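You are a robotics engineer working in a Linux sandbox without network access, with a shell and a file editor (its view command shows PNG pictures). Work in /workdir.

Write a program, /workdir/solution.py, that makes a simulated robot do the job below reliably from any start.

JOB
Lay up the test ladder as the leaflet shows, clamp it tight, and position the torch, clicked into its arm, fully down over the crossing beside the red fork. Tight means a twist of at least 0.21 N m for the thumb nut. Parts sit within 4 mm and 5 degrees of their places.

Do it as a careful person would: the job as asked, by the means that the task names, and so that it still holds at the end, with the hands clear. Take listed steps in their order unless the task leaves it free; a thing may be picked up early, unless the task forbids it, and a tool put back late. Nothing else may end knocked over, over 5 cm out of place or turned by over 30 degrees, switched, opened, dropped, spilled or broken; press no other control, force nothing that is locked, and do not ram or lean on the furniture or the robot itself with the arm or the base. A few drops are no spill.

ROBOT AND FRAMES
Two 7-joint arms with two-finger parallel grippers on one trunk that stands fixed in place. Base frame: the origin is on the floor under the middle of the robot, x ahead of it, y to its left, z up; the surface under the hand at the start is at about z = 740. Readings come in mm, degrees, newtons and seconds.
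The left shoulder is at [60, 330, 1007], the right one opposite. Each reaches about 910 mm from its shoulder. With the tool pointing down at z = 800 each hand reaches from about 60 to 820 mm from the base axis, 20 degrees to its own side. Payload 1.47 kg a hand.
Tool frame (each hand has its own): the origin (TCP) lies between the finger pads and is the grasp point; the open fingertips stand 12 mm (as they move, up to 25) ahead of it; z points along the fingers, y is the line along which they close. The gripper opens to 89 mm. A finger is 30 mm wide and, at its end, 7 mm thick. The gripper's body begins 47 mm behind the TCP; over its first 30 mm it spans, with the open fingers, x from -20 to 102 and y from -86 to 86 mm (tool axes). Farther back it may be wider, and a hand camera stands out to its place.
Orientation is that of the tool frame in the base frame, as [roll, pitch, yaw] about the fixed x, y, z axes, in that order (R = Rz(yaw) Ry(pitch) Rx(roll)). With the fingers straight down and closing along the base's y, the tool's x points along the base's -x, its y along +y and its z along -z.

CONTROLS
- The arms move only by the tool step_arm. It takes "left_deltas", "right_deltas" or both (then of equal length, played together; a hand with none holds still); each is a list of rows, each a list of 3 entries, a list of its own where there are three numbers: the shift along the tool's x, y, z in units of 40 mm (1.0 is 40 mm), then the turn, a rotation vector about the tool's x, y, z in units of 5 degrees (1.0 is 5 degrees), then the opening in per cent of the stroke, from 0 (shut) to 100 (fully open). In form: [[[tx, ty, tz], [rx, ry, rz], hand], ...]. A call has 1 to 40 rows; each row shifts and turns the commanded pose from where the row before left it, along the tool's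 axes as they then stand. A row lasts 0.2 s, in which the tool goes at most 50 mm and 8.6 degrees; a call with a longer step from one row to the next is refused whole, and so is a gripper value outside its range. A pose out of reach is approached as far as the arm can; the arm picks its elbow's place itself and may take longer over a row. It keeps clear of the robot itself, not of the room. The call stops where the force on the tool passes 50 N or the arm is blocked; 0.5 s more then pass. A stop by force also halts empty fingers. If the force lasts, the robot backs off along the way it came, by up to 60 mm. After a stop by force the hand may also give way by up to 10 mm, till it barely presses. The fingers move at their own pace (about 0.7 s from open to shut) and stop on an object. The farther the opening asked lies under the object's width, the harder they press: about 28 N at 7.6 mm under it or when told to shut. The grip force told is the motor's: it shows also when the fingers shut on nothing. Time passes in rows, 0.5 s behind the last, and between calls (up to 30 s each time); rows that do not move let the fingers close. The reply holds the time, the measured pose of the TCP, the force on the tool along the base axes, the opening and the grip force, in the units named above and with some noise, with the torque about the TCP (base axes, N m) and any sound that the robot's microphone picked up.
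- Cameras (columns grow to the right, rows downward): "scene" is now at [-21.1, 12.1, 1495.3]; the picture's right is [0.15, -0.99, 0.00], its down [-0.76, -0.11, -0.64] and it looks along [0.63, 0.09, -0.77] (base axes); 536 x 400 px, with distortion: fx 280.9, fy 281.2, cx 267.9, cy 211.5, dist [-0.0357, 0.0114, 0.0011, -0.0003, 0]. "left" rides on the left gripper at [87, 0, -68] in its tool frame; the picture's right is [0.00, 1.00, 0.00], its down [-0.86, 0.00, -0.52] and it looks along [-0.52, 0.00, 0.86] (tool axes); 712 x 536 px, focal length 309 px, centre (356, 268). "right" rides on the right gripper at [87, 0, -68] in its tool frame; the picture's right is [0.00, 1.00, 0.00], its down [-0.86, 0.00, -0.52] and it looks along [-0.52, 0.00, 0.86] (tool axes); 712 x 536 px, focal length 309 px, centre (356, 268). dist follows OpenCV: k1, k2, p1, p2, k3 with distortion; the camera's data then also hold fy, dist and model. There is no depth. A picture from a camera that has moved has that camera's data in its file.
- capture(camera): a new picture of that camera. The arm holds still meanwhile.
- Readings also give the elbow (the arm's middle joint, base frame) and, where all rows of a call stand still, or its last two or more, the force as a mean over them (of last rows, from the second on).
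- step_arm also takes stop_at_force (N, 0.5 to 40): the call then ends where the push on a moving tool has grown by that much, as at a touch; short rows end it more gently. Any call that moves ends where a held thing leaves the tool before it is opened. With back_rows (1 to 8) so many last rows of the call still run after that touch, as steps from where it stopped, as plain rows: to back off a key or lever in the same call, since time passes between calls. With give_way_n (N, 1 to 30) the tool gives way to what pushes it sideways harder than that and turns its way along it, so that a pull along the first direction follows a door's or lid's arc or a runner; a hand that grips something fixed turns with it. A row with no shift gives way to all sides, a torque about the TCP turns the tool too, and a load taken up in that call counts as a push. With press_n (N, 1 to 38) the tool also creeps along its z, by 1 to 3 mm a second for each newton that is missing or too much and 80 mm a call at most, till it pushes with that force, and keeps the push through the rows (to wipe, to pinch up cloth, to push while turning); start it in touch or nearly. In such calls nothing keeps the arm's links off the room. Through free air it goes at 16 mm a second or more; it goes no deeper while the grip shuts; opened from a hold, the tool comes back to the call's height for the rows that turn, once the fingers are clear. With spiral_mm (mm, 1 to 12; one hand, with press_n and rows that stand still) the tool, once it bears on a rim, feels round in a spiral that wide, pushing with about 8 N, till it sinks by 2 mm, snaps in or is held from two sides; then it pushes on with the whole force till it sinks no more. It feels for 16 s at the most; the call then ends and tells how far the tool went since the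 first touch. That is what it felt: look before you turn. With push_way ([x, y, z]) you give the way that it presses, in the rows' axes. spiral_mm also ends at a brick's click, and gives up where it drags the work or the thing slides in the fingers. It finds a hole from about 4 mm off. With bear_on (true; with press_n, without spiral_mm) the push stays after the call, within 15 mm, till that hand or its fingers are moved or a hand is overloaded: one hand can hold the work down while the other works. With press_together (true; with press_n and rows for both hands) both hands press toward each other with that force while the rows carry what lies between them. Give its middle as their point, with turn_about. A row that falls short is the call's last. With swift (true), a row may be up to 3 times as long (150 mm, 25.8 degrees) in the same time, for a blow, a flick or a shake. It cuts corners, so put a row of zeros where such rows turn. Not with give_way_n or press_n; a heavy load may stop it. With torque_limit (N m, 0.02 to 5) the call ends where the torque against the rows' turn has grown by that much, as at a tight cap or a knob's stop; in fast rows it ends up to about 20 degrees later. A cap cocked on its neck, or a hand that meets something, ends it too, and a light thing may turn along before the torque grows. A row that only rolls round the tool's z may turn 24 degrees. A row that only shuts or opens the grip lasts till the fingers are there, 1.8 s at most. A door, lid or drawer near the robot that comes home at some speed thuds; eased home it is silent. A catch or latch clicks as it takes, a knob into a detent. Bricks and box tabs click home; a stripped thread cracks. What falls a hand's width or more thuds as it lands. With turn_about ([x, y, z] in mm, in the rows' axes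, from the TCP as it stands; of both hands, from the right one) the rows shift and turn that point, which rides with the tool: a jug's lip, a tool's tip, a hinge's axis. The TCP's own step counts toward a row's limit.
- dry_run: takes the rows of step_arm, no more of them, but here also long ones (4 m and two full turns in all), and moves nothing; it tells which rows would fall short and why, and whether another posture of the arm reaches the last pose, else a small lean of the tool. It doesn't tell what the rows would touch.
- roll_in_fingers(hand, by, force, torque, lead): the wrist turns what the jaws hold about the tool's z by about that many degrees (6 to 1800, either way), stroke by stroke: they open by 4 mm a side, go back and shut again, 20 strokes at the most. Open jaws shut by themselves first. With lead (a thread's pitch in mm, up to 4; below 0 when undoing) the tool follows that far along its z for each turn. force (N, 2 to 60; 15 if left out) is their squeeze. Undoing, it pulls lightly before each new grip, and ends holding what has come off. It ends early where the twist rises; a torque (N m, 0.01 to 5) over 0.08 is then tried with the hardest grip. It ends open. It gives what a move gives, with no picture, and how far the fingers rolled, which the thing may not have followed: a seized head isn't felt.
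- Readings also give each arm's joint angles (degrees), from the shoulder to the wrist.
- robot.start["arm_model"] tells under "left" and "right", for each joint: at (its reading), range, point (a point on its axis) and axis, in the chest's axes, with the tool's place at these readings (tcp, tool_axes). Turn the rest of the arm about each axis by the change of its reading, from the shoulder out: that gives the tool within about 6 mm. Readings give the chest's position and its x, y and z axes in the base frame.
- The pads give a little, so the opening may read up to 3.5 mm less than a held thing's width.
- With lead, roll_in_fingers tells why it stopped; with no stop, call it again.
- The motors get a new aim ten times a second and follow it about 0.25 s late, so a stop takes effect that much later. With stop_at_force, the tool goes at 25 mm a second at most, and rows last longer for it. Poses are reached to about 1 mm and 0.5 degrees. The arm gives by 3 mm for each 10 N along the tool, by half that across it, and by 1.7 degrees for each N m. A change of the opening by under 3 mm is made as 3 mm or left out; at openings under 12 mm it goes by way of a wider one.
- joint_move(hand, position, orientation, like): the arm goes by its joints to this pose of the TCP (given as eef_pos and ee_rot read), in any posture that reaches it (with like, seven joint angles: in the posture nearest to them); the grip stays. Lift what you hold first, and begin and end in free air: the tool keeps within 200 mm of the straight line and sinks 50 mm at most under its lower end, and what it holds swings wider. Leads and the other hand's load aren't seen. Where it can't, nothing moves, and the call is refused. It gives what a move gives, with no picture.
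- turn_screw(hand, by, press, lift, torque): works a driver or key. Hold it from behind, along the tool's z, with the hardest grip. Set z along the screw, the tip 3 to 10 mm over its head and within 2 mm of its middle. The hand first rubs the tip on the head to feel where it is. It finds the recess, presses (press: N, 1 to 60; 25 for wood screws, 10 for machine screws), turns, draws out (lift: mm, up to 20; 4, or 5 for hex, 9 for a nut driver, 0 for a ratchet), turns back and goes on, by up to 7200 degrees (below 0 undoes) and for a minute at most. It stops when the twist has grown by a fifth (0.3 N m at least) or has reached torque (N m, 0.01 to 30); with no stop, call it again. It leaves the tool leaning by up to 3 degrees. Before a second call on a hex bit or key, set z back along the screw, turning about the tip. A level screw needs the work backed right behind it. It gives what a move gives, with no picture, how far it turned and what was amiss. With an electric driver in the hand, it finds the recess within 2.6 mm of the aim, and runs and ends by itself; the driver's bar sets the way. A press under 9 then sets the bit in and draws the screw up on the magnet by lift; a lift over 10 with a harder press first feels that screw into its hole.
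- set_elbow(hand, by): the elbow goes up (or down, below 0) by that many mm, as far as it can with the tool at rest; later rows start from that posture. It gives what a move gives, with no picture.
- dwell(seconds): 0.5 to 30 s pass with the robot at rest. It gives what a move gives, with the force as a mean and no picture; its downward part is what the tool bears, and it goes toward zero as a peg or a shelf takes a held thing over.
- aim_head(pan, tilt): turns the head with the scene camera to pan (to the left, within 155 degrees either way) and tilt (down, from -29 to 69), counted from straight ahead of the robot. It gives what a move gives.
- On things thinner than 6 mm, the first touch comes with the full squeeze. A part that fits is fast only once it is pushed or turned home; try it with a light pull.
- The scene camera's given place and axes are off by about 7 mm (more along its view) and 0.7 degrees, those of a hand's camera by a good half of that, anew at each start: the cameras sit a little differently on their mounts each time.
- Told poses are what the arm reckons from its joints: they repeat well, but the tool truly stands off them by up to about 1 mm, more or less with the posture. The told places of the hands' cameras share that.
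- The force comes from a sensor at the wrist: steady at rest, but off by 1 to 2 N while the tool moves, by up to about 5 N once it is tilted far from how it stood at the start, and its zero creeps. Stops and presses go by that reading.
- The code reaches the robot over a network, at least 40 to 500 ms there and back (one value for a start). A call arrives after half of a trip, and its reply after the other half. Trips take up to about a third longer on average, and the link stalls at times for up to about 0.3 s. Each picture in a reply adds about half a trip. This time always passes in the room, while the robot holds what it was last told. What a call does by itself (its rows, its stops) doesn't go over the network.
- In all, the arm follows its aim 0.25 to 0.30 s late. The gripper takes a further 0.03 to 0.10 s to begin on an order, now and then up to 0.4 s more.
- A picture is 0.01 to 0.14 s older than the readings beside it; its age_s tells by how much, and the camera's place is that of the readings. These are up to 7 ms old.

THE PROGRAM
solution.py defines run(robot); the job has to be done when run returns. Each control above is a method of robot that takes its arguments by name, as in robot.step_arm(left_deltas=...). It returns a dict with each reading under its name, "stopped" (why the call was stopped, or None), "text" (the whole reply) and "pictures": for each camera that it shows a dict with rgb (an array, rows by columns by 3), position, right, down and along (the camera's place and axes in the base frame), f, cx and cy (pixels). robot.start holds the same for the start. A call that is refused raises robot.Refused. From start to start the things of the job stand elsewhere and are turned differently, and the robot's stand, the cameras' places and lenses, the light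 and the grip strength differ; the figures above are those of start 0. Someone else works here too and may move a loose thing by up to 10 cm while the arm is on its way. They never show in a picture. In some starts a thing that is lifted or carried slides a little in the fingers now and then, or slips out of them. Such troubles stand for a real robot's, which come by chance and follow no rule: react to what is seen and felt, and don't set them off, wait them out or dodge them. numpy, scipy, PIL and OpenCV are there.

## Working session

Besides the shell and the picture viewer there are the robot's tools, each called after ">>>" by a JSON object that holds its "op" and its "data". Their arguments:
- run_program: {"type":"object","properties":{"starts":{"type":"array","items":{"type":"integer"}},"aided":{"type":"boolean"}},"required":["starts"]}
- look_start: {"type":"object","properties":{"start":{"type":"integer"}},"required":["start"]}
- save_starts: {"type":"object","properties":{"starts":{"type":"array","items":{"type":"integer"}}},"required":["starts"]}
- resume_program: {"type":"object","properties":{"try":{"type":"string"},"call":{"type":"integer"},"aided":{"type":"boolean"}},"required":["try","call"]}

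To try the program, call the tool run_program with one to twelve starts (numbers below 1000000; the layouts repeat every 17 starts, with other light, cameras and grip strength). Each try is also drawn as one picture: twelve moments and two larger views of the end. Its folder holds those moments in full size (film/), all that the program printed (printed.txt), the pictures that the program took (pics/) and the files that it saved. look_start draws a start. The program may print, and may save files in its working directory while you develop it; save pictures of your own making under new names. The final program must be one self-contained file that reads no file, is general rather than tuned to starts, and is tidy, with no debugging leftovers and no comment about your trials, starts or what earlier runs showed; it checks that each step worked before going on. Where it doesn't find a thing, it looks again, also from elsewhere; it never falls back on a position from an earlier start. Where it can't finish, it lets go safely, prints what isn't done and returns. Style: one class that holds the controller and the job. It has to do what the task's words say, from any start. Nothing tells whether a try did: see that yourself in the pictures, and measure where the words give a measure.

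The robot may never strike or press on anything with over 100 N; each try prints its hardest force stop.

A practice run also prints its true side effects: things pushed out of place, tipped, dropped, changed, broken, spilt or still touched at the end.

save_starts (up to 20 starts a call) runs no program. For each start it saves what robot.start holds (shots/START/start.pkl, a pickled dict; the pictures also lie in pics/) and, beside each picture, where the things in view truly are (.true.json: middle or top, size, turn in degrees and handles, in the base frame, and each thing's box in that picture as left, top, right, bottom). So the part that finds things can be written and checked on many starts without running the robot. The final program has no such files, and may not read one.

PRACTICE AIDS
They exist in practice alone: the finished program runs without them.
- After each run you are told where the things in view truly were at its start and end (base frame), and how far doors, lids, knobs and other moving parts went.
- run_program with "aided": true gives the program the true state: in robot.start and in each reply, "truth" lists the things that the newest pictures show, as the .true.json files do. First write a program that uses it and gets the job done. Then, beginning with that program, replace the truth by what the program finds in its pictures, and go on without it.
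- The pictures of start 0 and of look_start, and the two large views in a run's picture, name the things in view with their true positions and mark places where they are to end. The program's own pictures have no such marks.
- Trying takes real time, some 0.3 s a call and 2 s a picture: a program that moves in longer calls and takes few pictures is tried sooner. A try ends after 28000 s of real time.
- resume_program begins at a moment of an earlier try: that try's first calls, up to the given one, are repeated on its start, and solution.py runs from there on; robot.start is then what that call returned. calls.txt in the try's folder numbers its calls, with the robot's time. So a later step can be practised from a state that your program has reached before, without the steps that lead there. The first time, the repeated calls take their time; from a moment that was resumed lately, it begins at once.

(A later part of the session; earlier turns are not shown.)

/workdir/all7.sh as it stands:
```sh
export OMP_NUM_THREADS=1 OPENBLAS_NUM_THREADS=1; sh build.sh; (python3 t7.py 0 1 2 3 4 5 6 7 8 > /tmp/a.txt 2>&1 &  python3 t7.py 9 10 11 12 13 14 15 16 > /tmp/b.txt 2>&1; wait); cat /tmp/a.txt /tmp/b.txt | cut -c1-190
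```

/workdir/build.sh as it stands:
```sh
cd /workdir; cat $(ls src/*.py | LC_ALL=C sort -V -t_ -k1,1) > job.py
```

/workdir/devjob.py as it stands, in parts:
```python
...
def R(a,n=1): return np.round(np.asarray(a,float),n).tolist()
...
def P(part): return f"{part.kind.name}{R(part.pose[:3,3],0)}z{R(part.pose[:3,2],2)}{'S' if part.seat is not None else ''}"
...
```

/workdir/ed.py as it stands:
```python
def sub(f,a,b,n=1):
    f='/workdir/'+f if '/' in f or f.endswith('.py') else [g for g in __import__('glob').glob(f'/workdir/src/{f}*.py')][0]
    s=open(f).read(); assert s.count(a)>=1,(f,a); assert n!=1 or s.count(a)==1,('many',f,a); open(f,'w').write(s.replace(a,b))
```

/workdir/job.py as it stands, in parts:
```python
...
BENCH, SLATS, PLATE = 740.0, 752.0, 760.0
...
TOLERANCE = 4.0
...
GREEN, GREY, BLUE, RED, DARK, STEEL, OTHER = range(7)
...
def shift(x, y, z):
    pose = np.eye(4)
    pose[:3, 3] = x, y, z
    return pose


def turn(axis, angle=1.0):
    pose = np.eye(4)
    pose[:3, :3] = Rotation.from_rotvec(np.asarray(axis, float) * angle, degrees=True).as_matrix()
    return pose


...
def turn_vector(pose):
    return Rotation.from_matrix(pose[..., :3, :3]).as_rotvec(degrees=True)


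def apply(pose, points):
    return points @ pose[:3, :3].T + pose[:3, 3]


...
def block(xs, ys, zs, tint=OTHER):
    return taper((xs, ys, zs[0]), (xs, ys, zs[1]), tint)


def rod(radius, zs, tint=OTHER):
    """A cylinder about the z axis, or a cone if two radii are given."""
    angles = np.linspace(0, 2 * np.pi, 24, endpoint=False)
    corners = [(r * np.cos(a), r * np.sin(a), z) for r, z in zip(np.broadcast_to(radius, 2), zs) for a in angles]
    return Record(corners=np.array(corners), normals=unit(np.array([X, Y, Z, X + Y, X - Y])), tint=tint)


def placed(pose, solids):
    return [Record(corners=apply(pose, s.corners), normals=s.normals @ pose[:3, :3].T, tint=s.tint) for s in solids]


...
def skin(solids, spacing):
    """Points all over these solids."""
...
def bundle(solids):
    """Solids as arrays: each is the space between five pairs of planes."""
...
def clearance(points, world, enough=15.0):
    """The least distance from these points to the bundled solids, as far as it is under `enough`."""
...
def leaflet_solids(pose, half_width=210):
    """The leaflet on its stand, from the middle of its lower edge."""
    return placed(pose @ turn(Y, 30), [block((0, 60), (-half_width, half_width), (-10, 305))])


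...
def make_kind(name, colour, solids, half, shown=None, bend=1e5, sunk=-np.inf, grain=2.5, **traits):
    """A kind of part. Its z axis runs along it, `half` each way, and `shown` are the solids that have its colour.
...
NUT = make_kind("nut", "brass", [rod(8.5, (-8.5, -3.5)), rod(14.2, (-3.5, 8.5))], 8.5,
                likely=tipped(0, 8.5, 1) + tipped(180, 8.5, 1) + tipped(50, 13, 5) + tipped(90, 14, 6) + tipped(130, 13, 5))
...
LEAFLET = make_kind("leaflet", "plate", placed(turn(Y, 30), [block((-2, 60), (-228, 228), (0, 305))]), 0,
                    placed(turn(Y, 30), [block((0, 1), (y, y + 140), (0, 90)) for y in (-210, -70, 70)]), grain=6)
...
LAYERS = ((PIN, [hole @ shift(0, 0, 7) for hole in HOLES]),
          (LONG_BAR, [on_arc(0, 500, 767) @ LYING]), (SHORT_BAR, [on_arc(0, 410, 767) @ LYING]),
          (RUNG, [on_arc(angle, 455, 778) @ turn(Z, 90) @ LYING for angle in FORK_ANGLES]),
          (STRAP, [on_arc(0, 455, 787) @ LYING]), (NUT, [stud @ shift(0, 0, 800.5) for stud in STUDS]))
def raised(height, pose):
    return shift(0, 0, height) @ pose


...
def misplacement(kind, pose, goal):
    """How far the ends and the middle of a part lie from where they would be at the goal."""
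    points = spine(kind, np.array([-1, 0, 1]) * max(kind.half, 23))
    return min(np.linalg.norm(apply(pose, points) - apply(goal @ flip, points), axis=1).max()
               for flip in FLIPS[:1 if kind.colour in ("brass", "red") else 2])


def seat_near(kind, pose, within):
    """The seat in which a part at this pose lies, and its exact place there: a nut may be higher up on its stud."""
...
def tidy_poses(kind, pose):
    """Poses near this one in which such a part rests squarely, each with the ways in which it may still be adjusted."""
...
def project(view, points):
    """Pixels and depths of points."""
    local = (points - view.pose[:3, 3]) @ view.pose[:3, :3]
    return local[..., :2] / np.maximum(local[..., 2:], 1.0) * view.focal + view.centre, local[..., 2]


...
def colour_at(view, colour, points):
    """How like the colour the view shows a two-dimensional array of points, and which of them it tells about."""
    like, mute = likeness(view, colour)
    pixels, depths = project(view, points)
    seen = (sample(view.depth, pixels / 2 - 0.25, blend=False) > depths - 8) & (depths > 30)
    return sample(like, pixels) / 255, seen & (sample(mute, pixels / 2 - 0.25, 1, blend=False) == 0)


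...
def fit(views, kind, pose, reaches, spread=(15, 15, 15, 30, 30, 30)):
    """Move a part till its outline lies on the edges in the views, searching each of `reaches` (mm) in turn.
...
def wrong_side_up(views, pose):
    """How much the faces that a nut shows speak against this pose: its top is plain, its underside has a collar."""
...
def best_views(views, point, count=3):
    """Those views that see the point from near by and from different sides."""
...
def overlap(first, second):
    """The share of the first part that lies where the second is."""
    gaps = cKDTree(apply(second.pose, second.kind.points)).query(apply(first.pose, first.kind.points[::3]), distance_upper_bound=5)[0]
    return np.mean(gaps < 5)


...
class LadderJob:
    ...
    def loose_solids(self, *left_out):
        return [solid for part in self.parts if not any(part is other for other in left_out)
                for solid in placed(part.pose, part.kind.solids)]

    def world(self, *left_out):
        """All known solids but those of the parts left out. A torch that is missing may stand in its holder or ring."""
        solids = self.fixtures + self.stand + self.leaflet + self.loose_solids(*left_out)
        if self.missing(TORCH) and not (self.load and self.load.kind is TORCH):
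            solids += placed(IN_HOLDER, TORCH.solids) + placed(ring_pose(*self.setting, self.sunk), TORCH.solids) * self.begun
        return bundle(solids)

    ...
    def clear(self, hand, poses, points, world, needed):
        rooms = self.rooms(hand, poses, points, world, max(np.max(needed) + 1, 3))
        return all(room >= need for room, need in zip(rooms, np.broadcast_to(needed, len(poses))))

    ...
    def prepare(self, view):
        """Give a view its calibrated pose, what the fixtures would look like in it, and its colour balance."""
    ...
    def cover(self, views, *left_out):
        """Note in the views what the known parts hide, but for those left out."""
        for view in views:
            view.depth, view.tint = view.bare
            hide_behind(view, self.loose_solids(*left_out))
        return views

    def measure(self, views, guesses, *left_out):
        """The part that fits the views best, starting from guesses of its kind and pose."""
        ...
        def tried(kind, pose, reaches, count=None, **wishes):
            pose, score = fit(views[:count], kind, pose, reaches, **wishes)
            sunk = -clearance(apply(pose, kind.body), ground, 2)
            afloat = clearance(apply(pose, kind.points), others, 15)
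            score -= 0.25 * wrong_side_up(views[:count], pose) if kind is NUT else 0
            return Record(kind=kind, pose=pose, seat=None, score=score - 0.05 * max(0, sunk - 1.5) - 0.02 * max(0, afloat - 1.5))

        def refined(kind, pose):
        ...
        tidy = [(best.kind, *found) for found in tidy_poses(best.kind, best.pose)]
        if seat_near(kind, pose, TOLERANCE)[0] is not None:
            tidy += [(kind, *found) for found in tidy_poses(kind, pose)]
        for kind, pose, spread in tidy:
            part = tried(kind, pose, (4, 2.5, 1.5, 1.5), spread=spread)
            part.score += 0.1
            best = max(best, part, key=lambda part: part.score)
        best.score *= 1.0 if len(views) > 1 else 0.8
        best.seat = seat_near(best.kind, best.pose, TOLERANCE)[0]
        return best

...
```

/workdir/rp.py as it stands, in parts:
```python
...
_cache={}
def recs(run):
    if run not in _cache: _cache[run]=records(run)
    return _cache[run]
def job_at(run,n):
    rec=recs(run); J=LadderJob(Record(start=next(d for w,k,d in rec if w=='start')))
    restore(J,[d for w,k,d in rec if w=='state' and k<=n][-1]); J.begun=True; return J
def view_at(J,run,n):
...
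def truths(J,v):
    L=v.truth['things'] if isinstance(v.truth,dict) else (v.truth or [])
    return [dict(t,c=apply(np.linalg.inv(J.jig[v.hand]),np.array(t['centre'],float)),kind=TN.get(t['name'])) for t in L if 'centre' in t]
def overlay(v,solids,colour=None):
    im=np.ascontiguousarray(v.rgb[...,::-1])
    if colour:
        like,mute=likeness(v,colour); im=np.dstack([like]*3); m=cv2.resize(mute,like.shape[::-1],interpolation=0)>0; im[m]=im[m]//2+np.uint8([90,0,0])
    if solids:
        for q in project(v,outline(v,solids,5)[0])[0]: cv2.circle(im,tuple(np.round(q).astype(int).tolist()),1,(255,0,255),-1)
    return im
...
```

```bash
cd /workdir; cat > t26.py <<'E'
from rp import *
import sys
import job
for run in sys.argv[1:]:
    rec=recs(run); n1=[k for w,k,d in rec if w=='state'][1]; J=job_at(run,n1)
    guess=J.leaflet=leaflet_solids(shift(205,60,BENCH),330)
    views=[view_at(J,run,k) for w,k,d in rec if w=='view' and k<=n1]
    J.leaflet=[]
    near = best_views([J.prepare(view) for view in views], np.array([240, 230, 750]), 2)
    near += best_views(views, np.array([240, -70, 750]), 2)
    F=sorted((fit(near, LEAFLET, shift(x, y, BENCH), (25, 25, 12, 6, 3), (80, 80, 0.5, 0.1, 0.1, 15)) for x, y in product((225, 255, 285), (50, 90, 130))), key=lambda found: -found[1])
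    print(run,[v.n for v in near],[(R(p[:2,3],0),R(turn_vector(p)[2],0),round(s,2)) for p,s in F[:4]])
    ims=[np.vstack([overlay(v,placed(F[0][0],LEAFLET.shown)),overlay(v,None,'plate')]) for v in near]
    cv2.imwrite('o.png',cv2.resize(np.hstack(ims),None,fx=.6,fy=.6,interpolation=cv2.INTER_AREA))
    _cache.clear() if False else None
E
python3 t26.py 032_start17 032_start19 032_start20 032_start21 032_start22 032_start26 032_start27 032_start29 032_start33 032_start24
```

```text
032_start17 [57, 19, 60, 12] [([238.0, 62.0], -4.0, np.float64(0.7)), ([238.0, 62.0], -4.0, np.float64(0.7)), ([238.0, 62.0], -4.0, np.float64(0.7)), ([238.0, 62.0], -4.0, np.float64(0.7))]
032_start19 [59, 53, 13, 85] [([254.0, 48.0], 4.0, np.float64(0.37)), ([253.0, 61.0], 4.0, np.float64(0.36)), ([248.0, 134.0], 4.0, np.float64(0.28)), ([239.0, 24.0], -3.0, np.float64(0.07))]
032_start20 [32, 4, 38, 67] [([220.0, 79.0], -5.0, np.float64(0.56)), ([220.0, 79.0], -5.0, np.float64(0.56)), ([225.0, 139.0], -5.0, np.float64(0.46)), ([261.0, 62.0], -4.0, np.float64(0.19))]
032_start21 [47, 56, 59, 90] [([252.0, 39.0], -7.0, np.float64(0.66)), ([252.0, 39.0], -7.0, np.float64(0.66)), ([255.0, 66.0], -7.0, np.float64(0.48)), ([256.0, 75.0], -7.0, np.float64(0.46))]
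032_start22 [66, 57, 11, 75] [([264.0, 35.0], -5.0, np.float64(0.41)), ([266.0, 41.0], -5.0, np.float64(0.37)), ([267.0, 62.0], -5.0, np.float64(0.36)), ([270.0, 100.0], -5.0, np.float64(0.32))]
032_start26 [38, 35, 47, 44] [([254.0, 55.0], 1.0, np.float64(0.31)), ([253.0, 84.0], 1.0, np.float64(0.3)), ([252.0, 139.0], 1.0, np.float64(0.29)), ([252.0, 138.0], 1.0, np.float64(0.28))]
032_start27 [52, 49, 58, 9] [([284.0, 86.0], 1.0, np.float64(0.66)), ([286.0, 31.0], 1.0, np.float64(0.66)), ([286.0, 29.0], 1.0, np.float64(0.65)), ([284.0, 111.0], 1.0, np.float64(0.63))]
032_start29 [55, 52, 62, 14] [([268.0, 48.0], 7.0, np.float64(0.61)), ([269.0, 45.0], 7.0, np.float64(0.61)), ([269.0, 45.0], 7.0, np.float64(0.61)), ([268.0, 54.0], 7.0, np.float64(0.59))]
032_start33 [60, 51, 63, 60] [([276.0, 67.0], 3.0, np.float64(0.48)), ([276.0, 76.0], 3.0, np.float64(0.46)), ([276.0, 79.0], 3.0, np.float64(0.45)), ([275.0, 87.0], 3.0, np.float64(0.43))]
032_start24 [63, 54, 60, 72] [([274.0, 83.0], -1.0, np.float64(0.07)), ([248.0, 104.0], 0.0, np.float64(0.06)), ([235.0, 129.0], -3.0, np.float64(0.06)), ([281.0, 61.0], 2.0, np.float64(0.05))]
```

View /workdir/o.png

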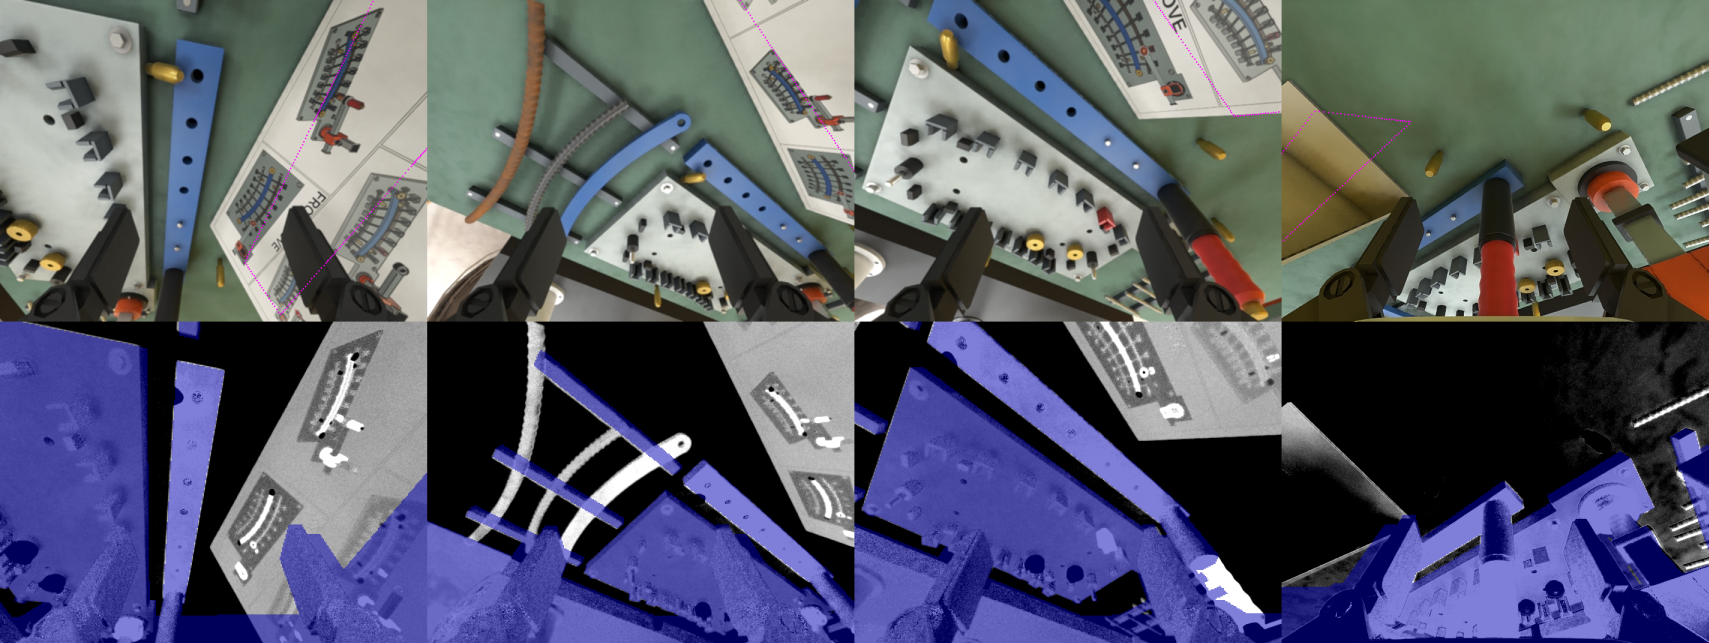

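```bash
cd /workdir; cat > t27.py <<'E'
from rp import *
import sys,rp
def find(J,views):
    J.leaflet=[]
    rim=[(y,0,0,1) for y in range(-195,196,30)]+[(side*210,up,-side,0) for side in (1,-1) for up in range(15,120,17)]
    inner,outer=(apply(turn(Y,30),np.array([(0,y+step*dy,up+step*dup) for y,up,dy,dup in rim],float)) for step in (7,-7))
    low=outer[:,2]<0; outer[low]=outer[low]*(0,1,0)-8*X
    places=np.array([(x,y,BENCH) for x,y in product(range(170,320,5),range(-20,180,5))])
    best=[]
    views=[J.prepare(v) for v in views]; t=time.time()
    views=[v for v in views if (v.pose[:3,3]-(220,0,BENCH))@turn(Y,30)[:3,0]<-40]
    for yaw in range(-10,11,2):
        tot=0
        for v in views:
            (a,sa),(b,sb)=(colour_at(v,'plate',places[:,None]+apply(turn(Z,yaw),p)) for p in (inner,outer))
            tot=tot+((a-b)*(sa&sb)).sum(1)
        k=tot.argmax(); best.append((tot[k],yaw,places[k],tot))
    s,yaw,p,tot=max(best,key=lambda b:b[0])
    T=np.max([b[3] for b in best],0); rival=T[abs(places[:,1]-p[1])>20].max()
    return shift(*p)@turn(Z,yaw),s,rival,len(views),time.time()-t
ims=[]
for run in sys.argv[1:]:
    rec=recs(run); n1=[k for w,k,d in rec if w=='state'][1]; J=job_at(run,n1)
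    views=[view_at(J,run,k) for w,k,d in rec if w=='view' and k<=n1]
    pose,s,rival,n,t=find(J,views)
    print(run,R(pose[:2,3],0),R(turn_vector(pose)[2],0),round(s),round(rival),n,round(t,1))
    near=[best_views(views,apply(pose,np.array([-15,y,10.])),1) for y in (200,-200)]
    ims.append(np.vstack([overlay(v[0],placed(pose,LEAFLET.shown)) for v in near])); rp._cache.clear()
cv2.imwrite('o.png',cv2.resize(np.vstack([np.hstack(ims[:5]),np.hstack(ims[5:10])]),None,fx=.5,fy=.5,interpolation=cv2.INTER_AREA))
E
python3 t27.py 032_start17 032_start19 032_start20 032_start21 032_start22 032_start26 032_start27 032_start29 032_start33 032_start24 028_start{1,3,6,8,11,13,14,15,16}
```

```text
032_start17 [235.0, 60.0] -4.0 82 52 26 2.4
032_start19 [255.0, -10.0] 4.0 98 67 26 2.2
032_start20 [220.0, 75.0] -4.0 92 60 21 1.5
032_start21 [250.0, 45.0] -6.0 92 67 26 2.0
032_start22 [265.0, 35.0] -4.0 113 86 26 1.8
032_start26 [255.0, -15.0] 2.0 72 53 21 1.5
032_start27 [285.0, 25.0] 2.0 52 41 26 1.8
032_start29 [270.0, 30.0] 6.0 84 63 26 1.8
032_start33 [275.0, 65.0] 4.0 107 90 26 1.8
032_start24 [225.0, 170.0] -10.0 104 71 26 1.8
028_start1 [220.0, 80.0] 0.0 88 61 26 1.8
028_start3 [215.0, 75.0] -4.0 61 39 21 1.4
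028_start6 [225.0, 60.0] -4.0 109 73 26 1.8
028_start8 [260.0, 100.0] 6.0 72 51 26 2.0
028_start11 [255.0, 115.0] -8.0 84 65 26 1.8
028_start13 [245.0, 110.0] 6.0 82 60 26 1.7
028_start14 [245.0, 115.0] 6.0 109 74 26 1.8
028_start15 [255.0, 55.0] 8.0 61 46 26 1.7
028_start16 [275.0, 60.0] 4.0 80 65 26 1.7
```

View /workdir/o.png

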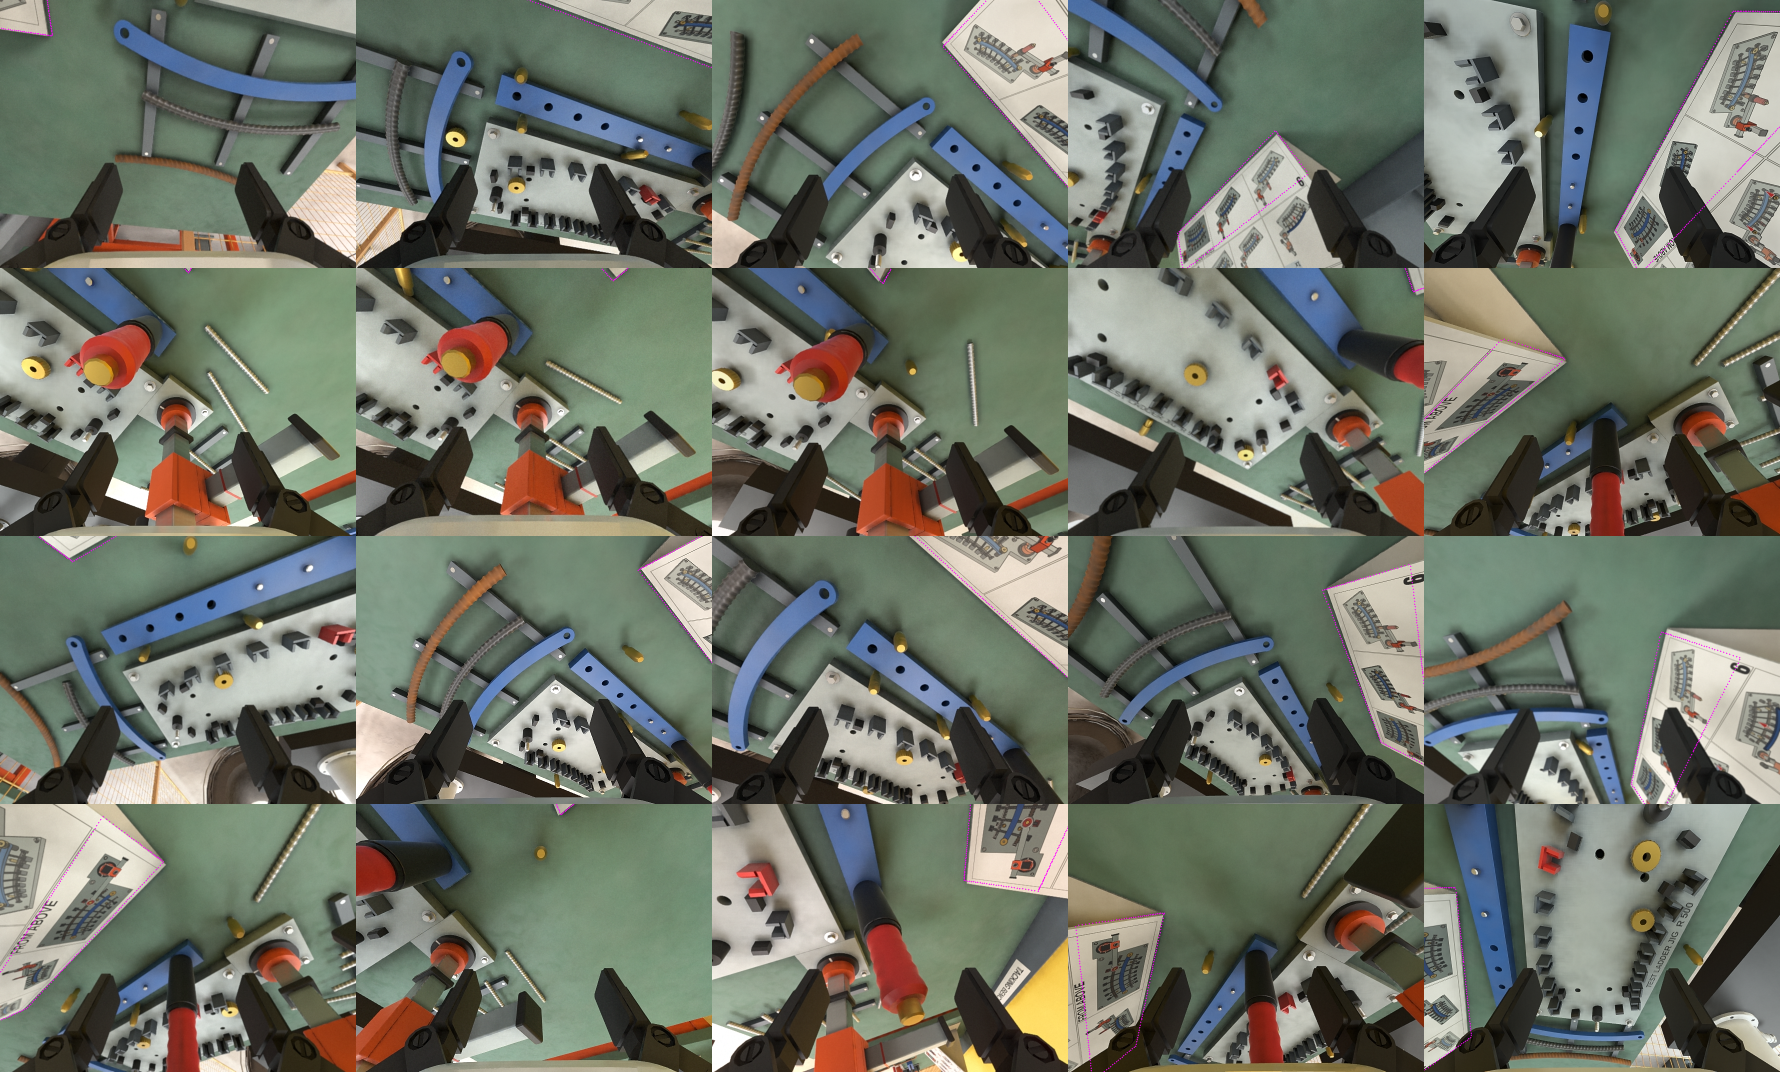

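```bash
cd /workdir; cp -r src /tmp/src_032; cat ed.py; python3 - <<'E'
from ed import sub
sub('f_find','''        guess, self.leaflet = self.leaflet, []
        near = best_views([self.prepare(view) for view in views], np.array([240, 230, 750]), 2)
        near += best_views(views, np.array([240, -70, 750]), 2)
        pose, score = max((fit(near, LEAFLET, shift(x, y, BENCH), (25, 25, 12, 6, 3), (80, 80, 0.5, 0.1, 0.1, 15))
                           for x, y in product((225, 255, 285), (50, 90, 130))), key=lambda found: found[1])
        self.leaflet = placed(pose, LEAFLET.solids) if score > 0.25 else guess
''','''        guess, self.leaflet = self.leaflet, []
        score, pose = match_leaflet([self.prepare(view) for view in views])
        self.leaflet = leaflet_solids(pose, 226) if score > 20 else guess
''')
sub('b2_','''def colour_balance(view):''','''def match_leaflet(views):
    """Where behind the jig the leaflet's lower and side edges stand out most from the bench, and how much."""
    rim = [(y, 0, 0, 1) for y in range(-195, 196, 30)]
    rim += [(210 * side, up, -side, 0) for side in (1, -1) for up in range(15, 120, 17)]
    inner, outer = (apply(turn(Y, 30), np.array([(0, y + step * dy, up + step * dz) for y, up, dy, dz in rim]))
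                    for step in (7.0, -7.0))
    outer[outer[:, 2] < 0] = outer[outer[:, 2] < 0] * Y - 8 * X
    places, best = np.array([(x, y, BENCH) for x, y in product(range(170, 330, 5), range(-90, 250, 7))]), (0.0, None)
    for yaw in range(-16, 17, 2):
        scores = np.zeros(len(places))
        for view in views:
            (paper, seen), (bench, also_seen) = (colour_at(view, "plate", places[:, None] + apply(turn(Z, yaw), points))
                                                 for points in (inner, outer))
            scores += np.sum((paper - bench) * seen * also_seen, 1)
        if scores.max() > best[0]:
            best = scores.max(), shift(*places[scores.argmax()]) @ turn(Z, yaw)
    return best


def colour_balance(view):''')
sub('a1','''def leaflet_solids(pose, half_width=210):''','''def leaflet_solids(pose, half_width):''')
sub('a1','''[block((0, 60), (-half_width, half_width), (-10, 305))]''','''[block((-4, 60), (-half_width, half_width), (-2, 305))]''')
sub('a2','''LEAFLET = make_kind("leaflet", "plate", placed(turn(Y, 30), [block((-2, 60), (-228, 228), (0, 305))]), 0,
                    placed(turn(Y, 30), [block((0, 1), (y, y + 140), (0, 90)) for y in (-210, -70, 70)]), grain=6)
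''','')
sub('c_','leaflet_solids(shift(205, 60, BENCH), 330)','leaflet_solids(shift(195, 75, BENCH), 330)')
# no part may be fitted inside the bench
sub('f_find','''            sunk = -clearance(apply(pose, kind.body), ground, 2)
''','''            sunk = max(-clearance(apply(pose, kind.body), ground, 2), BENCH - apply(pose, kind.points)[:, 2].min())
''')
sub('d_','''        walls = bundle(self.fixtures + self.stand + self.leaflet)
''','''        sighted = [part for part in self.parts if np.linalg.norm((part.pose[:3, 3] - target)[:2]) < 30]
        walls = self.world(*sighted) if self.begun else bundle(self.fixtures + self.stand + self.leaflet)
''')
E
grep -n "LEAFLET" src/*.py *.py | grep -v "^job.py" | cut -c1-120; cat t9.py
```

```text
def sub(f,a,b,n=1):
    f='/workdir/'+f if '/' in f or f.endswith('.py') else [g for g in __import__('glob').glob(f'/workdir/src/{f}*.py')][0]
    s=open(f).read(); assert s.count(a)>=1,(f,a); assert n!=1 or s.count(a)==1,('many',f,a); open(f,'w').write(s.replace(a,b))
t26.py:11:    F=sorted((fit(near, LEAFLET, shift(x, y, BENCH), (25, 25, 12, 6, 3), (80, 80, 0.5, 0.1, 0.1, 15)) for x, y
t26.py:13:    ims=[np.vstack([overlay(v,placed(F[0][0],LEAFLET.shown)),overlay(v,None,'plate')]) for v in near]
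t27.py:28:    ims.append(np.vstack([overlay(v[0],placed(pose,LEAFLET.shown)) for v in near])); rp._cache.clear()
from data import *
import job, devjob
from devjob import P,R
KN={k.name:k for k,_ in STOCK}
BEST=[0]; DE=job.differential_evolution
def de(*a,**k):
    r=DE(*a,**k); BEST.append(r); del BEST[:-3]; return r
job.differential_evolution=de
class Off(LadderJob):
    def carry_out(J,plan):
        if plan.own: J.out.append('OWN '+str(R(plan.pick.tool[:3,2],2)))
        if plan.cost>70 or plan.part.kind in BENT[:2] and plan.cost>36 or plan.own or (not plan.final and plan.part.kind is not NUT) or time.time()-J.t>6: J.out.append(devjob.show(plan)+f' {time.time()-J.t:.0f}s')
        plan.part.pose=plan.goal; plan.part.seat=seat_near(plan.part.kind,plan.goal,TOLERANCE)[0] if plan.final else None
        J.parked={other_hand(plan.hand)}
    def lose(J,part): J.out.append('lose '+P(part)+f' {time.time()-J.t:.0f}s')
    def set_stand(J,s,w=0): J.note_stand(s,0); J.out+=[f'STAND {s} {time.time()-J.t:.0f}s']*(w>0)
    def nudge(J,plan):
        part=plan.part
        J.out.append(f'NUDGE {P(part)} gap {plan.gap} {R(plan.way)} {plan.hand} at {R(plan.tool[:3,3],0)} z{R(plan.tool[:3,2],2)} {time.time()-J.t:.0f}s'); part.pose=shift(*plan.way)@part.pose
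    def improvise(J,*a):
        t=time.time(); r=LadderJob.improvise(J,*a)
        if a[0].kind in BENT: return r
        J.out.append(f'  improvise {J.setting} {bool(r)} {[R(b.fun) for b in BEST]} {R(min(BEST,key=lambda b:b.fun).x)} {time.time()-t:.0f}s'); return r
    def search_bench(J,kind): raise RuntimeError('missing '+kind.name)
def setup(s):
    d=pickle.load(open(f'ds/{s}.pkl','rb')); p=pickle.load(open(f'ds/p{s}.pkl','rb'))
    J=Off(Record(start=d['start'])); J.jig,J.mounts,J.hands=d['jig'],d['mounts'],d['hands']; J.out=[]
    J.leaflet=p['leaflet']; J.parts=[Record(kind=KN[n],pose=P,score=sc,seat=None) for n,P,sc in p['parts']]
    if not J.torch(): J.parts.append(Record(kind=TORCH,pose=IN_HOLDER,seat=None))
    if J.torch().pose[2,2]>.9: J.torch().pose=IN_HOLDER
    return J
def finish(J):
    n=0
    try:
        while True:
            J.t=time.time(); n+=1; kind=next((k for k,_ in LAYERS if J.free_seats(k)),None)
            if kind and J.ring_offset(HOME_SETTING)>20: J.note_stand(HOME_SETTING,0)
            if kind: J.advance(kind)
            elif not in_ring(J.torch()): J.mount_torch()
            else: break
            if n>28: raise RuntimeError('loop')
    except RuntimeError as e: J.out.append('FAIL '+str(e)+f' {time.time()-J.t:.0f}s')
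    return n
if __name__=='__main__':
  for s in map(int,sys.argv[1:]):
    J=setup(s); t0=time.time(); n=finish(J)
    print(s,n,'moves',round(time.time()-t0),'s'); print(*['   '+o for o in J.out],sep='\n',flush=True)
```

```bash
cd /workdir; python3 - <<'E'
from ed import sub
sub('d_','''        walls = self.world(*sighted) if self.begun else bundle(self.fixtures + self.stand + self.leaflet)
''','''        walls = bundle(self.fixtures + self.stand + self.leaflet + self.loose_solids(*sighted))
''')
E
sh build.sh; cat > t28.py <<'E'
from rp import *
import sys
ims=[]
for run,st,ns in (('032_start20',586,(606,609)),('032_start27',474,(492,495)),('032_start27',520,(523,526,529,532)),('032_start26',653,(656,659,662,665))):
    J=job_at(run,st); seat=raised(7.5,LAYERS[-1][1][0]); J.parts=[p for p in J.parts if p.kind is not NUT]
    V=J.cover([view_at(J,run,n) for n in ns]); B=best_views(V,seat[:3,3],4)
    f=J.measure(V,[(NUT,seat)]); 
    p,s=fit(B,NUT,seat,(4,2.5,1.5,1.5),spread=(1.5,1.5,1.5,.1,.1,.1))
    print(run,P(f),round(f.score,2),'wsu',wrong_side_up(B,f.pose),'tidy',R(p[:3,3]),round(s,2),wrong_side_up(B,p),[v.n for v in B],[R(t['c']) for t in truths(J,V[-1]) if t['kind'] is NUT])
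    row=[]
    for v in (B+B)[:2]:
        q=project(v,seat[:3,3])[0].astype(int)
        for im in (overlay(v,placed(p,NUT.shown)),overlay(v,placed(f.pose,NUT.shown),'brass')):
            im=cv2.copyMakeBorder(im,70,70,70,70,0); row.append(cv2.resize(im[q[1]:q[1]+140,q[0]:q[0]+140],None,fx=2,fy=2))
    ims.append(np.hstack(row))
cv2.imwrite('o.png',np.vstack(ims))
E
python3 t28.py
```

```text
032_start20 nut[-46.0, 164.0, 811.0]z[-0.14, 0.19, 0.97] 0.63 wsu 0.3 tidy [-46.1, 163.6, 808.5] 0.44 0.3 [609, 606] [[67.3, -500.1, 747.8], [-47.1, 163.0, 807.7]]
032_start27 nut[-47.0, 164.0, 809.0]z[-0.19, 0.08, 0.98] 0.76 wsu 0.0 tidy [-46.6, 163.3, 808.0] 0.7 0.0 [495, 492] [[-171.0, -80.4, 746.6], [-45.6, 163.0, 806.3]]
032_start27 nut[-47.0, 165.0, 816.0]z[-0.04, 0.2, 0.98] 0.55 wsu 0.3 tidy [-47.0, 162.9, 808.7] 0.68 0.3 [526] [[-171.0, -80.4, 746.6], [-45.6, 163.0, 806.3]]
032_start26 nut[-46.0, 163.0, 808.0]z[0.0, 0.0, 1.0]S 0.56 wsu 0.3 tidy [-46.1, 162.9, 808.3] 0.73 0.3 [659] [[-46.8, 162.8, 808.0], [145.0, -458.9, 747.7]]
```

View /workdir/o.png

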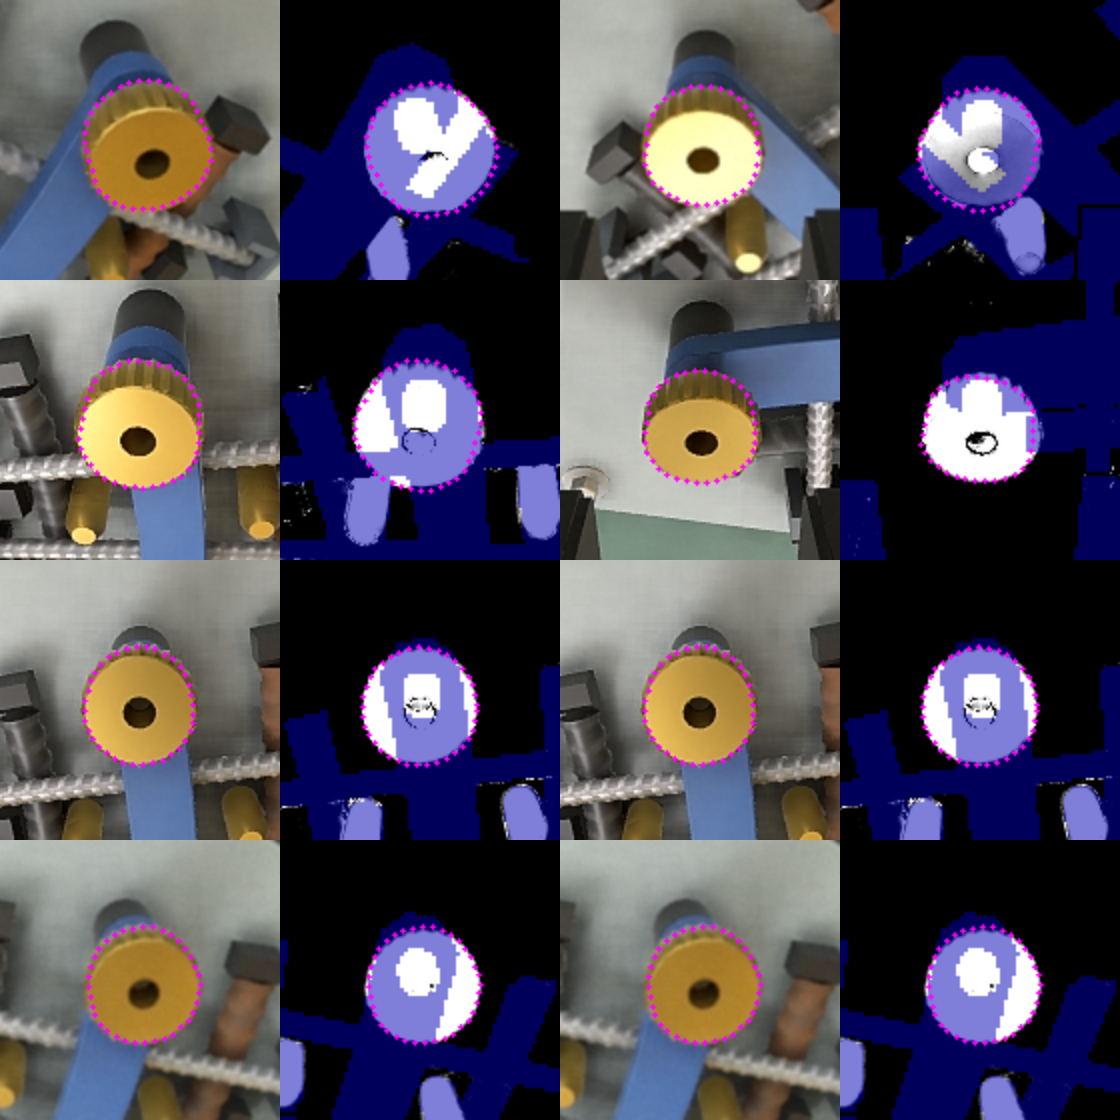

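```bash
cd /workdir; python3 - <<'E'
from ed import sub
sub('a2','''    points = skin(solids, 4)
''','''    points, tint = skin(solids, 4), {"silver": STEEL, "dark": DARK, "blue": BLUE}.get(colour, OTHER)
    for solid in solids:
        solid.tint = tint
''')
sub('f_find','''        if seat_near(kind, pose, TOLERANCE)[0] is not None:
            tidy += [(kind, *found) for found in tidy_poses(kind, pose)]
''','''        if len(guesses) == 1 and misplacement(kind, pose, best.pose) > 2:
            tidy += [(kind, *found) for found in tidy_poses(kind, pose)]
''')
E
sh build.sh; python3 t28.py; cat t7.py; cat t21.py
```

```text
032_start20 nut[-46.0, 163.0, 810.0]z[-0.0, -0.0, 1.0]S 0.79 wsu 0.0 tidy [-46.0, 163.4, 809.6] 0.74 0.0 [609, 606] [[67.3, -500.1, 747.8], [-47.1, 163.0, 807.7]]
032_start27 nut[-47.0, 163.0, 808.0]z[-0.0, -0.0, 1.0]S 0.81 wsu 0.0 tidy [-47.0, 162.9, 807.7] 0.76 0.0 [495, 492] [[-171.0, -80.4, 746.6], [-45.6, 163.0, 806.3]]
032_start27 nut[-47.0, 163.0, 808.0]z[-0.0, 0.0, 1.0]S 0.64 wsu 0.0 tidy [-47.1, 162.8, 808.2] 0.74 0.0 [526] [[-171.0, -80.4, 746.6], [-45.6, 163.0, 806.3]]
032_start26 nut[-48.0, 165.0, 813.0]z[-0.11, -0.0, 0.99] 0.67 wsu 0.0 tidy [-45.9, 162.6, 808.1] 0.77 0.0 [659] [[-46.8, 162.8, 808.0], [145.0, -458.9, 747.7]]
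from data import *
def centre(p):
    q=p.kind.points; return apply(p.pose,(q.min(0)+q.max(0))/2)
def report(J,T,verbose=False):
    used=set(); out=[]; worst=0; lows={}
    for t in T:
        if t['name'] not in KIND: continue
        k=KIND[t['name']]; C=[(np.linalg.norm(centre(p)-t['c']),i) for i,p in enumerate(J.parts) if p.kind is k]
        d,i=min(C) if C else (999,-1)
        if d>10: out.append(f"MISS {k.name} {t['c'].round()} t{t['tilt']}"); continue
        p=J.parts[i]; used.add(i); worst=max(worst,d); lows[k.name]=min(lows.get(k.name,1),round(p.score,2))
        if k in (PIN,NUT,TORCH): tilt=angle_between(p.pose[:3,2],Z); e=abs(tilt-t['tilt'])
        elif k is RUNG: tilt=abs(90-angle_between(p.pose[:3,2],Z)); e=abs(tilt-t['tilt']%180)
        else: tilt=angle_between(p.pose[:3,1],Z); tilt=min(tilt,180-tilt); e=abs(tilt-t['tilt']%180)
        if d>2.2 or e>4 or p.score<0.6: out.append(f"{k.name} {t['c'].round()} t{t['tilt']} err {(centre(p)-t['c']).round(1)} tilt {tilt:.0f} sc {p.score:.2f}")
    out+=[f"FALSE {p.kind.name} {centre(p).round()} {p.score:.2f}" for i,p in enumerate(J.parts) if i not in used]
    rej=[p for p in J.found if all(overlap(p,o)<.4 for o in J.parts)]
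    b=max(rej or [Record(kind=PIN,pose=np.eye(4),score=0)],key=lambda p:p.score)
    print('   worst',round(worst,1),'lows',*[f'{k[:2]}:{v}' for k,v in lows.items() if v<.75],'| best rejected',b.kind.name,centre(b).round(),round(b.score,2))
    for o in out: print('     ',o)
if __name__=='__main__':
  for s in map(int,sys.argv[1:]):
    J,V,T=load(s,prep=False); t=time.time(); J.find_leaflet(V); t1=time.time()
    J.detect(V); print(s,'t',round(time.time()-t1),end=''); report(J,T)
    pickle.dump(dict(leaflet=J.leaflet,parts=[(p.kind.name,p.pose,p.score) for p in J.parts]),open(f'ds/p{s}.pkl','wb'))
from rp import *
import sys, t9
run=sys.argv[1]; J=job_at(run,int(sys.argv[2])); vs=[view_at(J,run,int(n)) for n in sys.argv[3:]]
J.review(vs); J.__class__=t9.Off; J.out=[]; J.load=None
t9.finish(J); print(*J.out[:14],sep='\n')
```

```bash
cd /workdir; python3 - <<'E'
from ed import sub
sub('a2','rod(14.2, (-3.5, 8.5))','rod(14.5, (-3.5, 8.5))')
sub('f_find','''            part.score += 0.1
''','''            part.score += 0.1 if len(views) > 1 else 0.2
''')
E
sh build.sh; python3 t28.py; ls ds | head -50 | tr '\n' ' '; sh all7.sh
```

```text
032_start20 nut[-46.0, 164.0, 810.0]z[0.03, -0.22, 0.98] 0.79 wsu 0.0 tidy [-46.0, 163.3, 810.0] 0.72 0.0 [609, 606] [[67.3, -500.1, 747.8], [-47.1, 163.0, 807.7]]
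032_start27 nut[-47.0, 163.0, 808.0]z[-0.0, -0.0, 1.0]S 0.8 wsu 0.0 tidy [-47.1, 162.8, 807.6] 0.75 0.0 [495, 492] [[-171.0, -80.4, 746.6], [-45.6, 163.0, 806.3]]
032_start27 nut[-47.0, 163.0, 808.0]z[-0.0, 0.0, 1.0]S 0.72 wsu 0.0 tidy [-46.9, 162.6, 807.9] 0.75 0.0 [526] [[-171.0, -80.4, 746.6], [-45.6, 163.0, 806.3]]
032_start26 nut[-46.0, 163.0, 808.0]z[-0.0, 0.0, 1.0]S 0.71 wsu 0.0 tidy [-45.9, 162.5, 807.5] 0.74 0.0 [659] [[-46.8, 162.8, 808.0], [145.0, -458.9, 747.7]]
0.pkl 1.pkl 10.pkl 11.pkl 12.pkl 13.pkl 14.pkl 15.pkl 16.pkl 2.pkl 3.pkl 4.pkl 5.pkl 6.pkl 7.pkl 8.pkl 9.pkl p0.pkl p1.pkl p10.pkl p11.pkl p12.pkl p13.pkl p14.pkl p15.pkl p16.pkl p2.pkl p3.pkl p4.pkl p5.pkl p6.pkl p7.pkl p8.pkl p9.pkl stuck11.pkl stuck13.pkl stuck15.pkl 0 t 16Traceback (most recent call last):
  File "/workdir/t7.py", line 24, in <module>
    J.detect(V); print(s,'t',round(time.time()-t1),end=''); report(J,T)
                                                            ~~~~~~^^^^^
  File "/workdir/t7.py", line 17, in report
    rej=[p for p in J.found if all(overlap(p,o)<.4 for o in J.parts)]
                    ^^^^^^^
AttributeError: 'LadderJob' object has no attribute 'found'
9 t 15Traceback (most recent call last):
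  File "/workdir/t7.py", line 24, in <module>
    J.detect(V); print(s,'t',round(time.time()-t1),end=''); report(J,T)
                                                            ~~~~~~^^^^^
  File "/workdir/t7.py", line 17, in report
    rej=[p for p in J.found if all(overlap(p,o)<.4 for o in J.parts)]
                    ^^^^^^^
AttributeError: 'LadderJob' object has no attribute 'found'
```

```bash
cd /workdir; python3 - <<'E'
from ed import sub
sub('f_find','''            afloat = clearance(apply(pose, kind.points), others, 15)
            score -= 0.25 * wrong_side_up(views[:count], pose) if kind is NUT else 0
            return Record(kind=kind, pose=pose, seat=None, score=score - 0.05 * max(0, sunk - 1.5) - 0.02 * max(0, afloat - 1.5))
''','''            seat = seat_near(kind, pose, TOLERANCE)[0]
            afloat = clearance(apply(pose, kind.points), others, 15) if seat is None else 0
            score -= 0.05 * max(0, sunk - 1.5) + 0.02 * max(0, afloat - 1.5)
            score -= 0.25 * wrong_side_up(views[:count], pose) if kind is NUT else 0
            return Record(kind=kind, pose=pose, seat=seat, score=score)
''')
sub('f_find','''        best.seat = seat_near(best.kind, best.pose, TOLERANCE)[0]
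''','')
sub('./t7.py','''    rej=[p for p in J.found if all(overlap(p,o)<.4 for o in J.parts)]
''','''    rej=[]
''')
E
sh build.sh; python3 t28.py; sh all7.sh
```

```text
032_start20 nut[-46.0, 163.0, 810.0]z[-0.0, -0.0, 1.0]S 0.82 wsu 0.0 tidy [-46.0, 163.3, 810.0] 0.72 0.0 [609, 606] [[67.3, -500.1, 747.8], [-47.1, 163.0, 807.7]]
032_start27 nut[-47.0, 163.0, 808.0]z[-0.0, -0.0, 1.0]S 0.85 wsu 0.0 tidy [-47.1, 162.8, 807.6] 0.75 0.0 [495, 492] [[-171.0, -80.4, 746.6], [-45.6, 163.0, 806.3]]
032_start27 nut[-47.0, 163.0, 808.0]z[-0.0, 0.0, 1.0]S 0.76 wsu 0.0 tidy [-46.9, 162.6, 807.9] 0.75 0.0 [526] [[-171.0, -80.4, 746.6], [-45.6, 163.0, 806.3]]
032_start26 nut[-46.0, 163.0, 808.0]z[-0.0, 0.0, 1.0]S 0.75 wsu 0.0 tidy [-45.9, 162.5, 807.5] 0.74 0.0 [659] [[-46.8, 162.8, 808.0], [145.0, -458.9, 747.7]]
0 t 13   worst 1.7 lows nu:0.74 | best rejected pin [0. 0. 0.] 0
      nut [124. -13. 767.] t5 err [-0.4  0.3 -0.8] tilt 0 sc 0.74
      FALSE torch [ 140. -151.  836.] 0.74
1 t 11   worst 1.8 lows | best rejected pin [0. 0. 0.] 0
2 t 12   worst 1.8 lows | best rejected pin [0. 0. 0.] 0
3 t 9   worst 1.6 lows | best rejected pin [0. 0. 0.] 0
4 t 12   worst 1.7 lows | best rejected pin [0. 0. 0.] 0
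      FALSE torch [ 141. -150.  837.] 0.84
5 t 11   worst 1.1 lows | best rejected pin [0. 0. 0.] 0
      FALSE torch [ 141. -150.  837.] 0.80
6 t 19   worst 2.2 lows pi:0.7 | best rejected pin [0. 0. 0.] 0
7 t 16   worst 1.5 lows | best rejected pin [0. 0. 0.] 0
8 t 21   worst 1.6 lows pi:0.64 nu:0.72 | best rejected pin [0. 0. 0.] 0
9 t 13   worst 2.0 lows | best rejected pin [0. 0. 0.] 0
      FALSE torch [ 141. -150.  837.] 0.80
10 t 12   worst 2.2 lows | best rejected pin [0. 0. 0.] 0
      long bar [ -4. 385. 759.] t0 err [ 2.2 -0.2 -0.1] tilt 0 sc 0.89
      FALSE torch [ 141. -150.  838.] 0.99
11 t 15   worst 2.0 lows nu:0.6 | best rejected pin [0. 0. 0.] 0
12 t 10   worst 2.0 lows pi:0.74 lo:0.67 | best rejected pin [0. 0. 0.] 0
      FALSE torch [ 141. -150.  837.] 0.84
13 t 14   worst 2.2 lows nu:0.7 to:0.57 | best rejected pin [0. 0. 0.] 0
      rung [-175. -339.  753.] t7 err [-0.3 -2.2  0.2] tilt 6 sc 0.87
      torch [210.  14. 756.] t92 err [-1.6  1.  -0. ] tilt 91 sc 0.57
14 t 14   worst 4.7 lows | best rejected pin [0. 0. 0.] 0
      long bar [ 73. 387. 756.] t25 err [-4.5  1.3 -0.9] tilt 27 sc 0.81
      strap [ -4. 266. 757.] t0 err [0.4 2.2 0.2] tilt 0 sc 0.95
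15 t 19   worst 2.0 lows pi:0.55 nu:0.68 to:0.68 | best rejected pin [0. 0. 0.] 0
      pin [100. -64. 763.] t0 err [-0.2  0.6 -0. ] tilt 0 sc 0.55
16 t 19   worst 6.2 lows nu:0.74 | best rejected pin [0. 0. 0.] 0
      nut [  14. -348.  754.] t57 err [ 3.4 -0.2  5.2] tilt 124 sc 0.74
```

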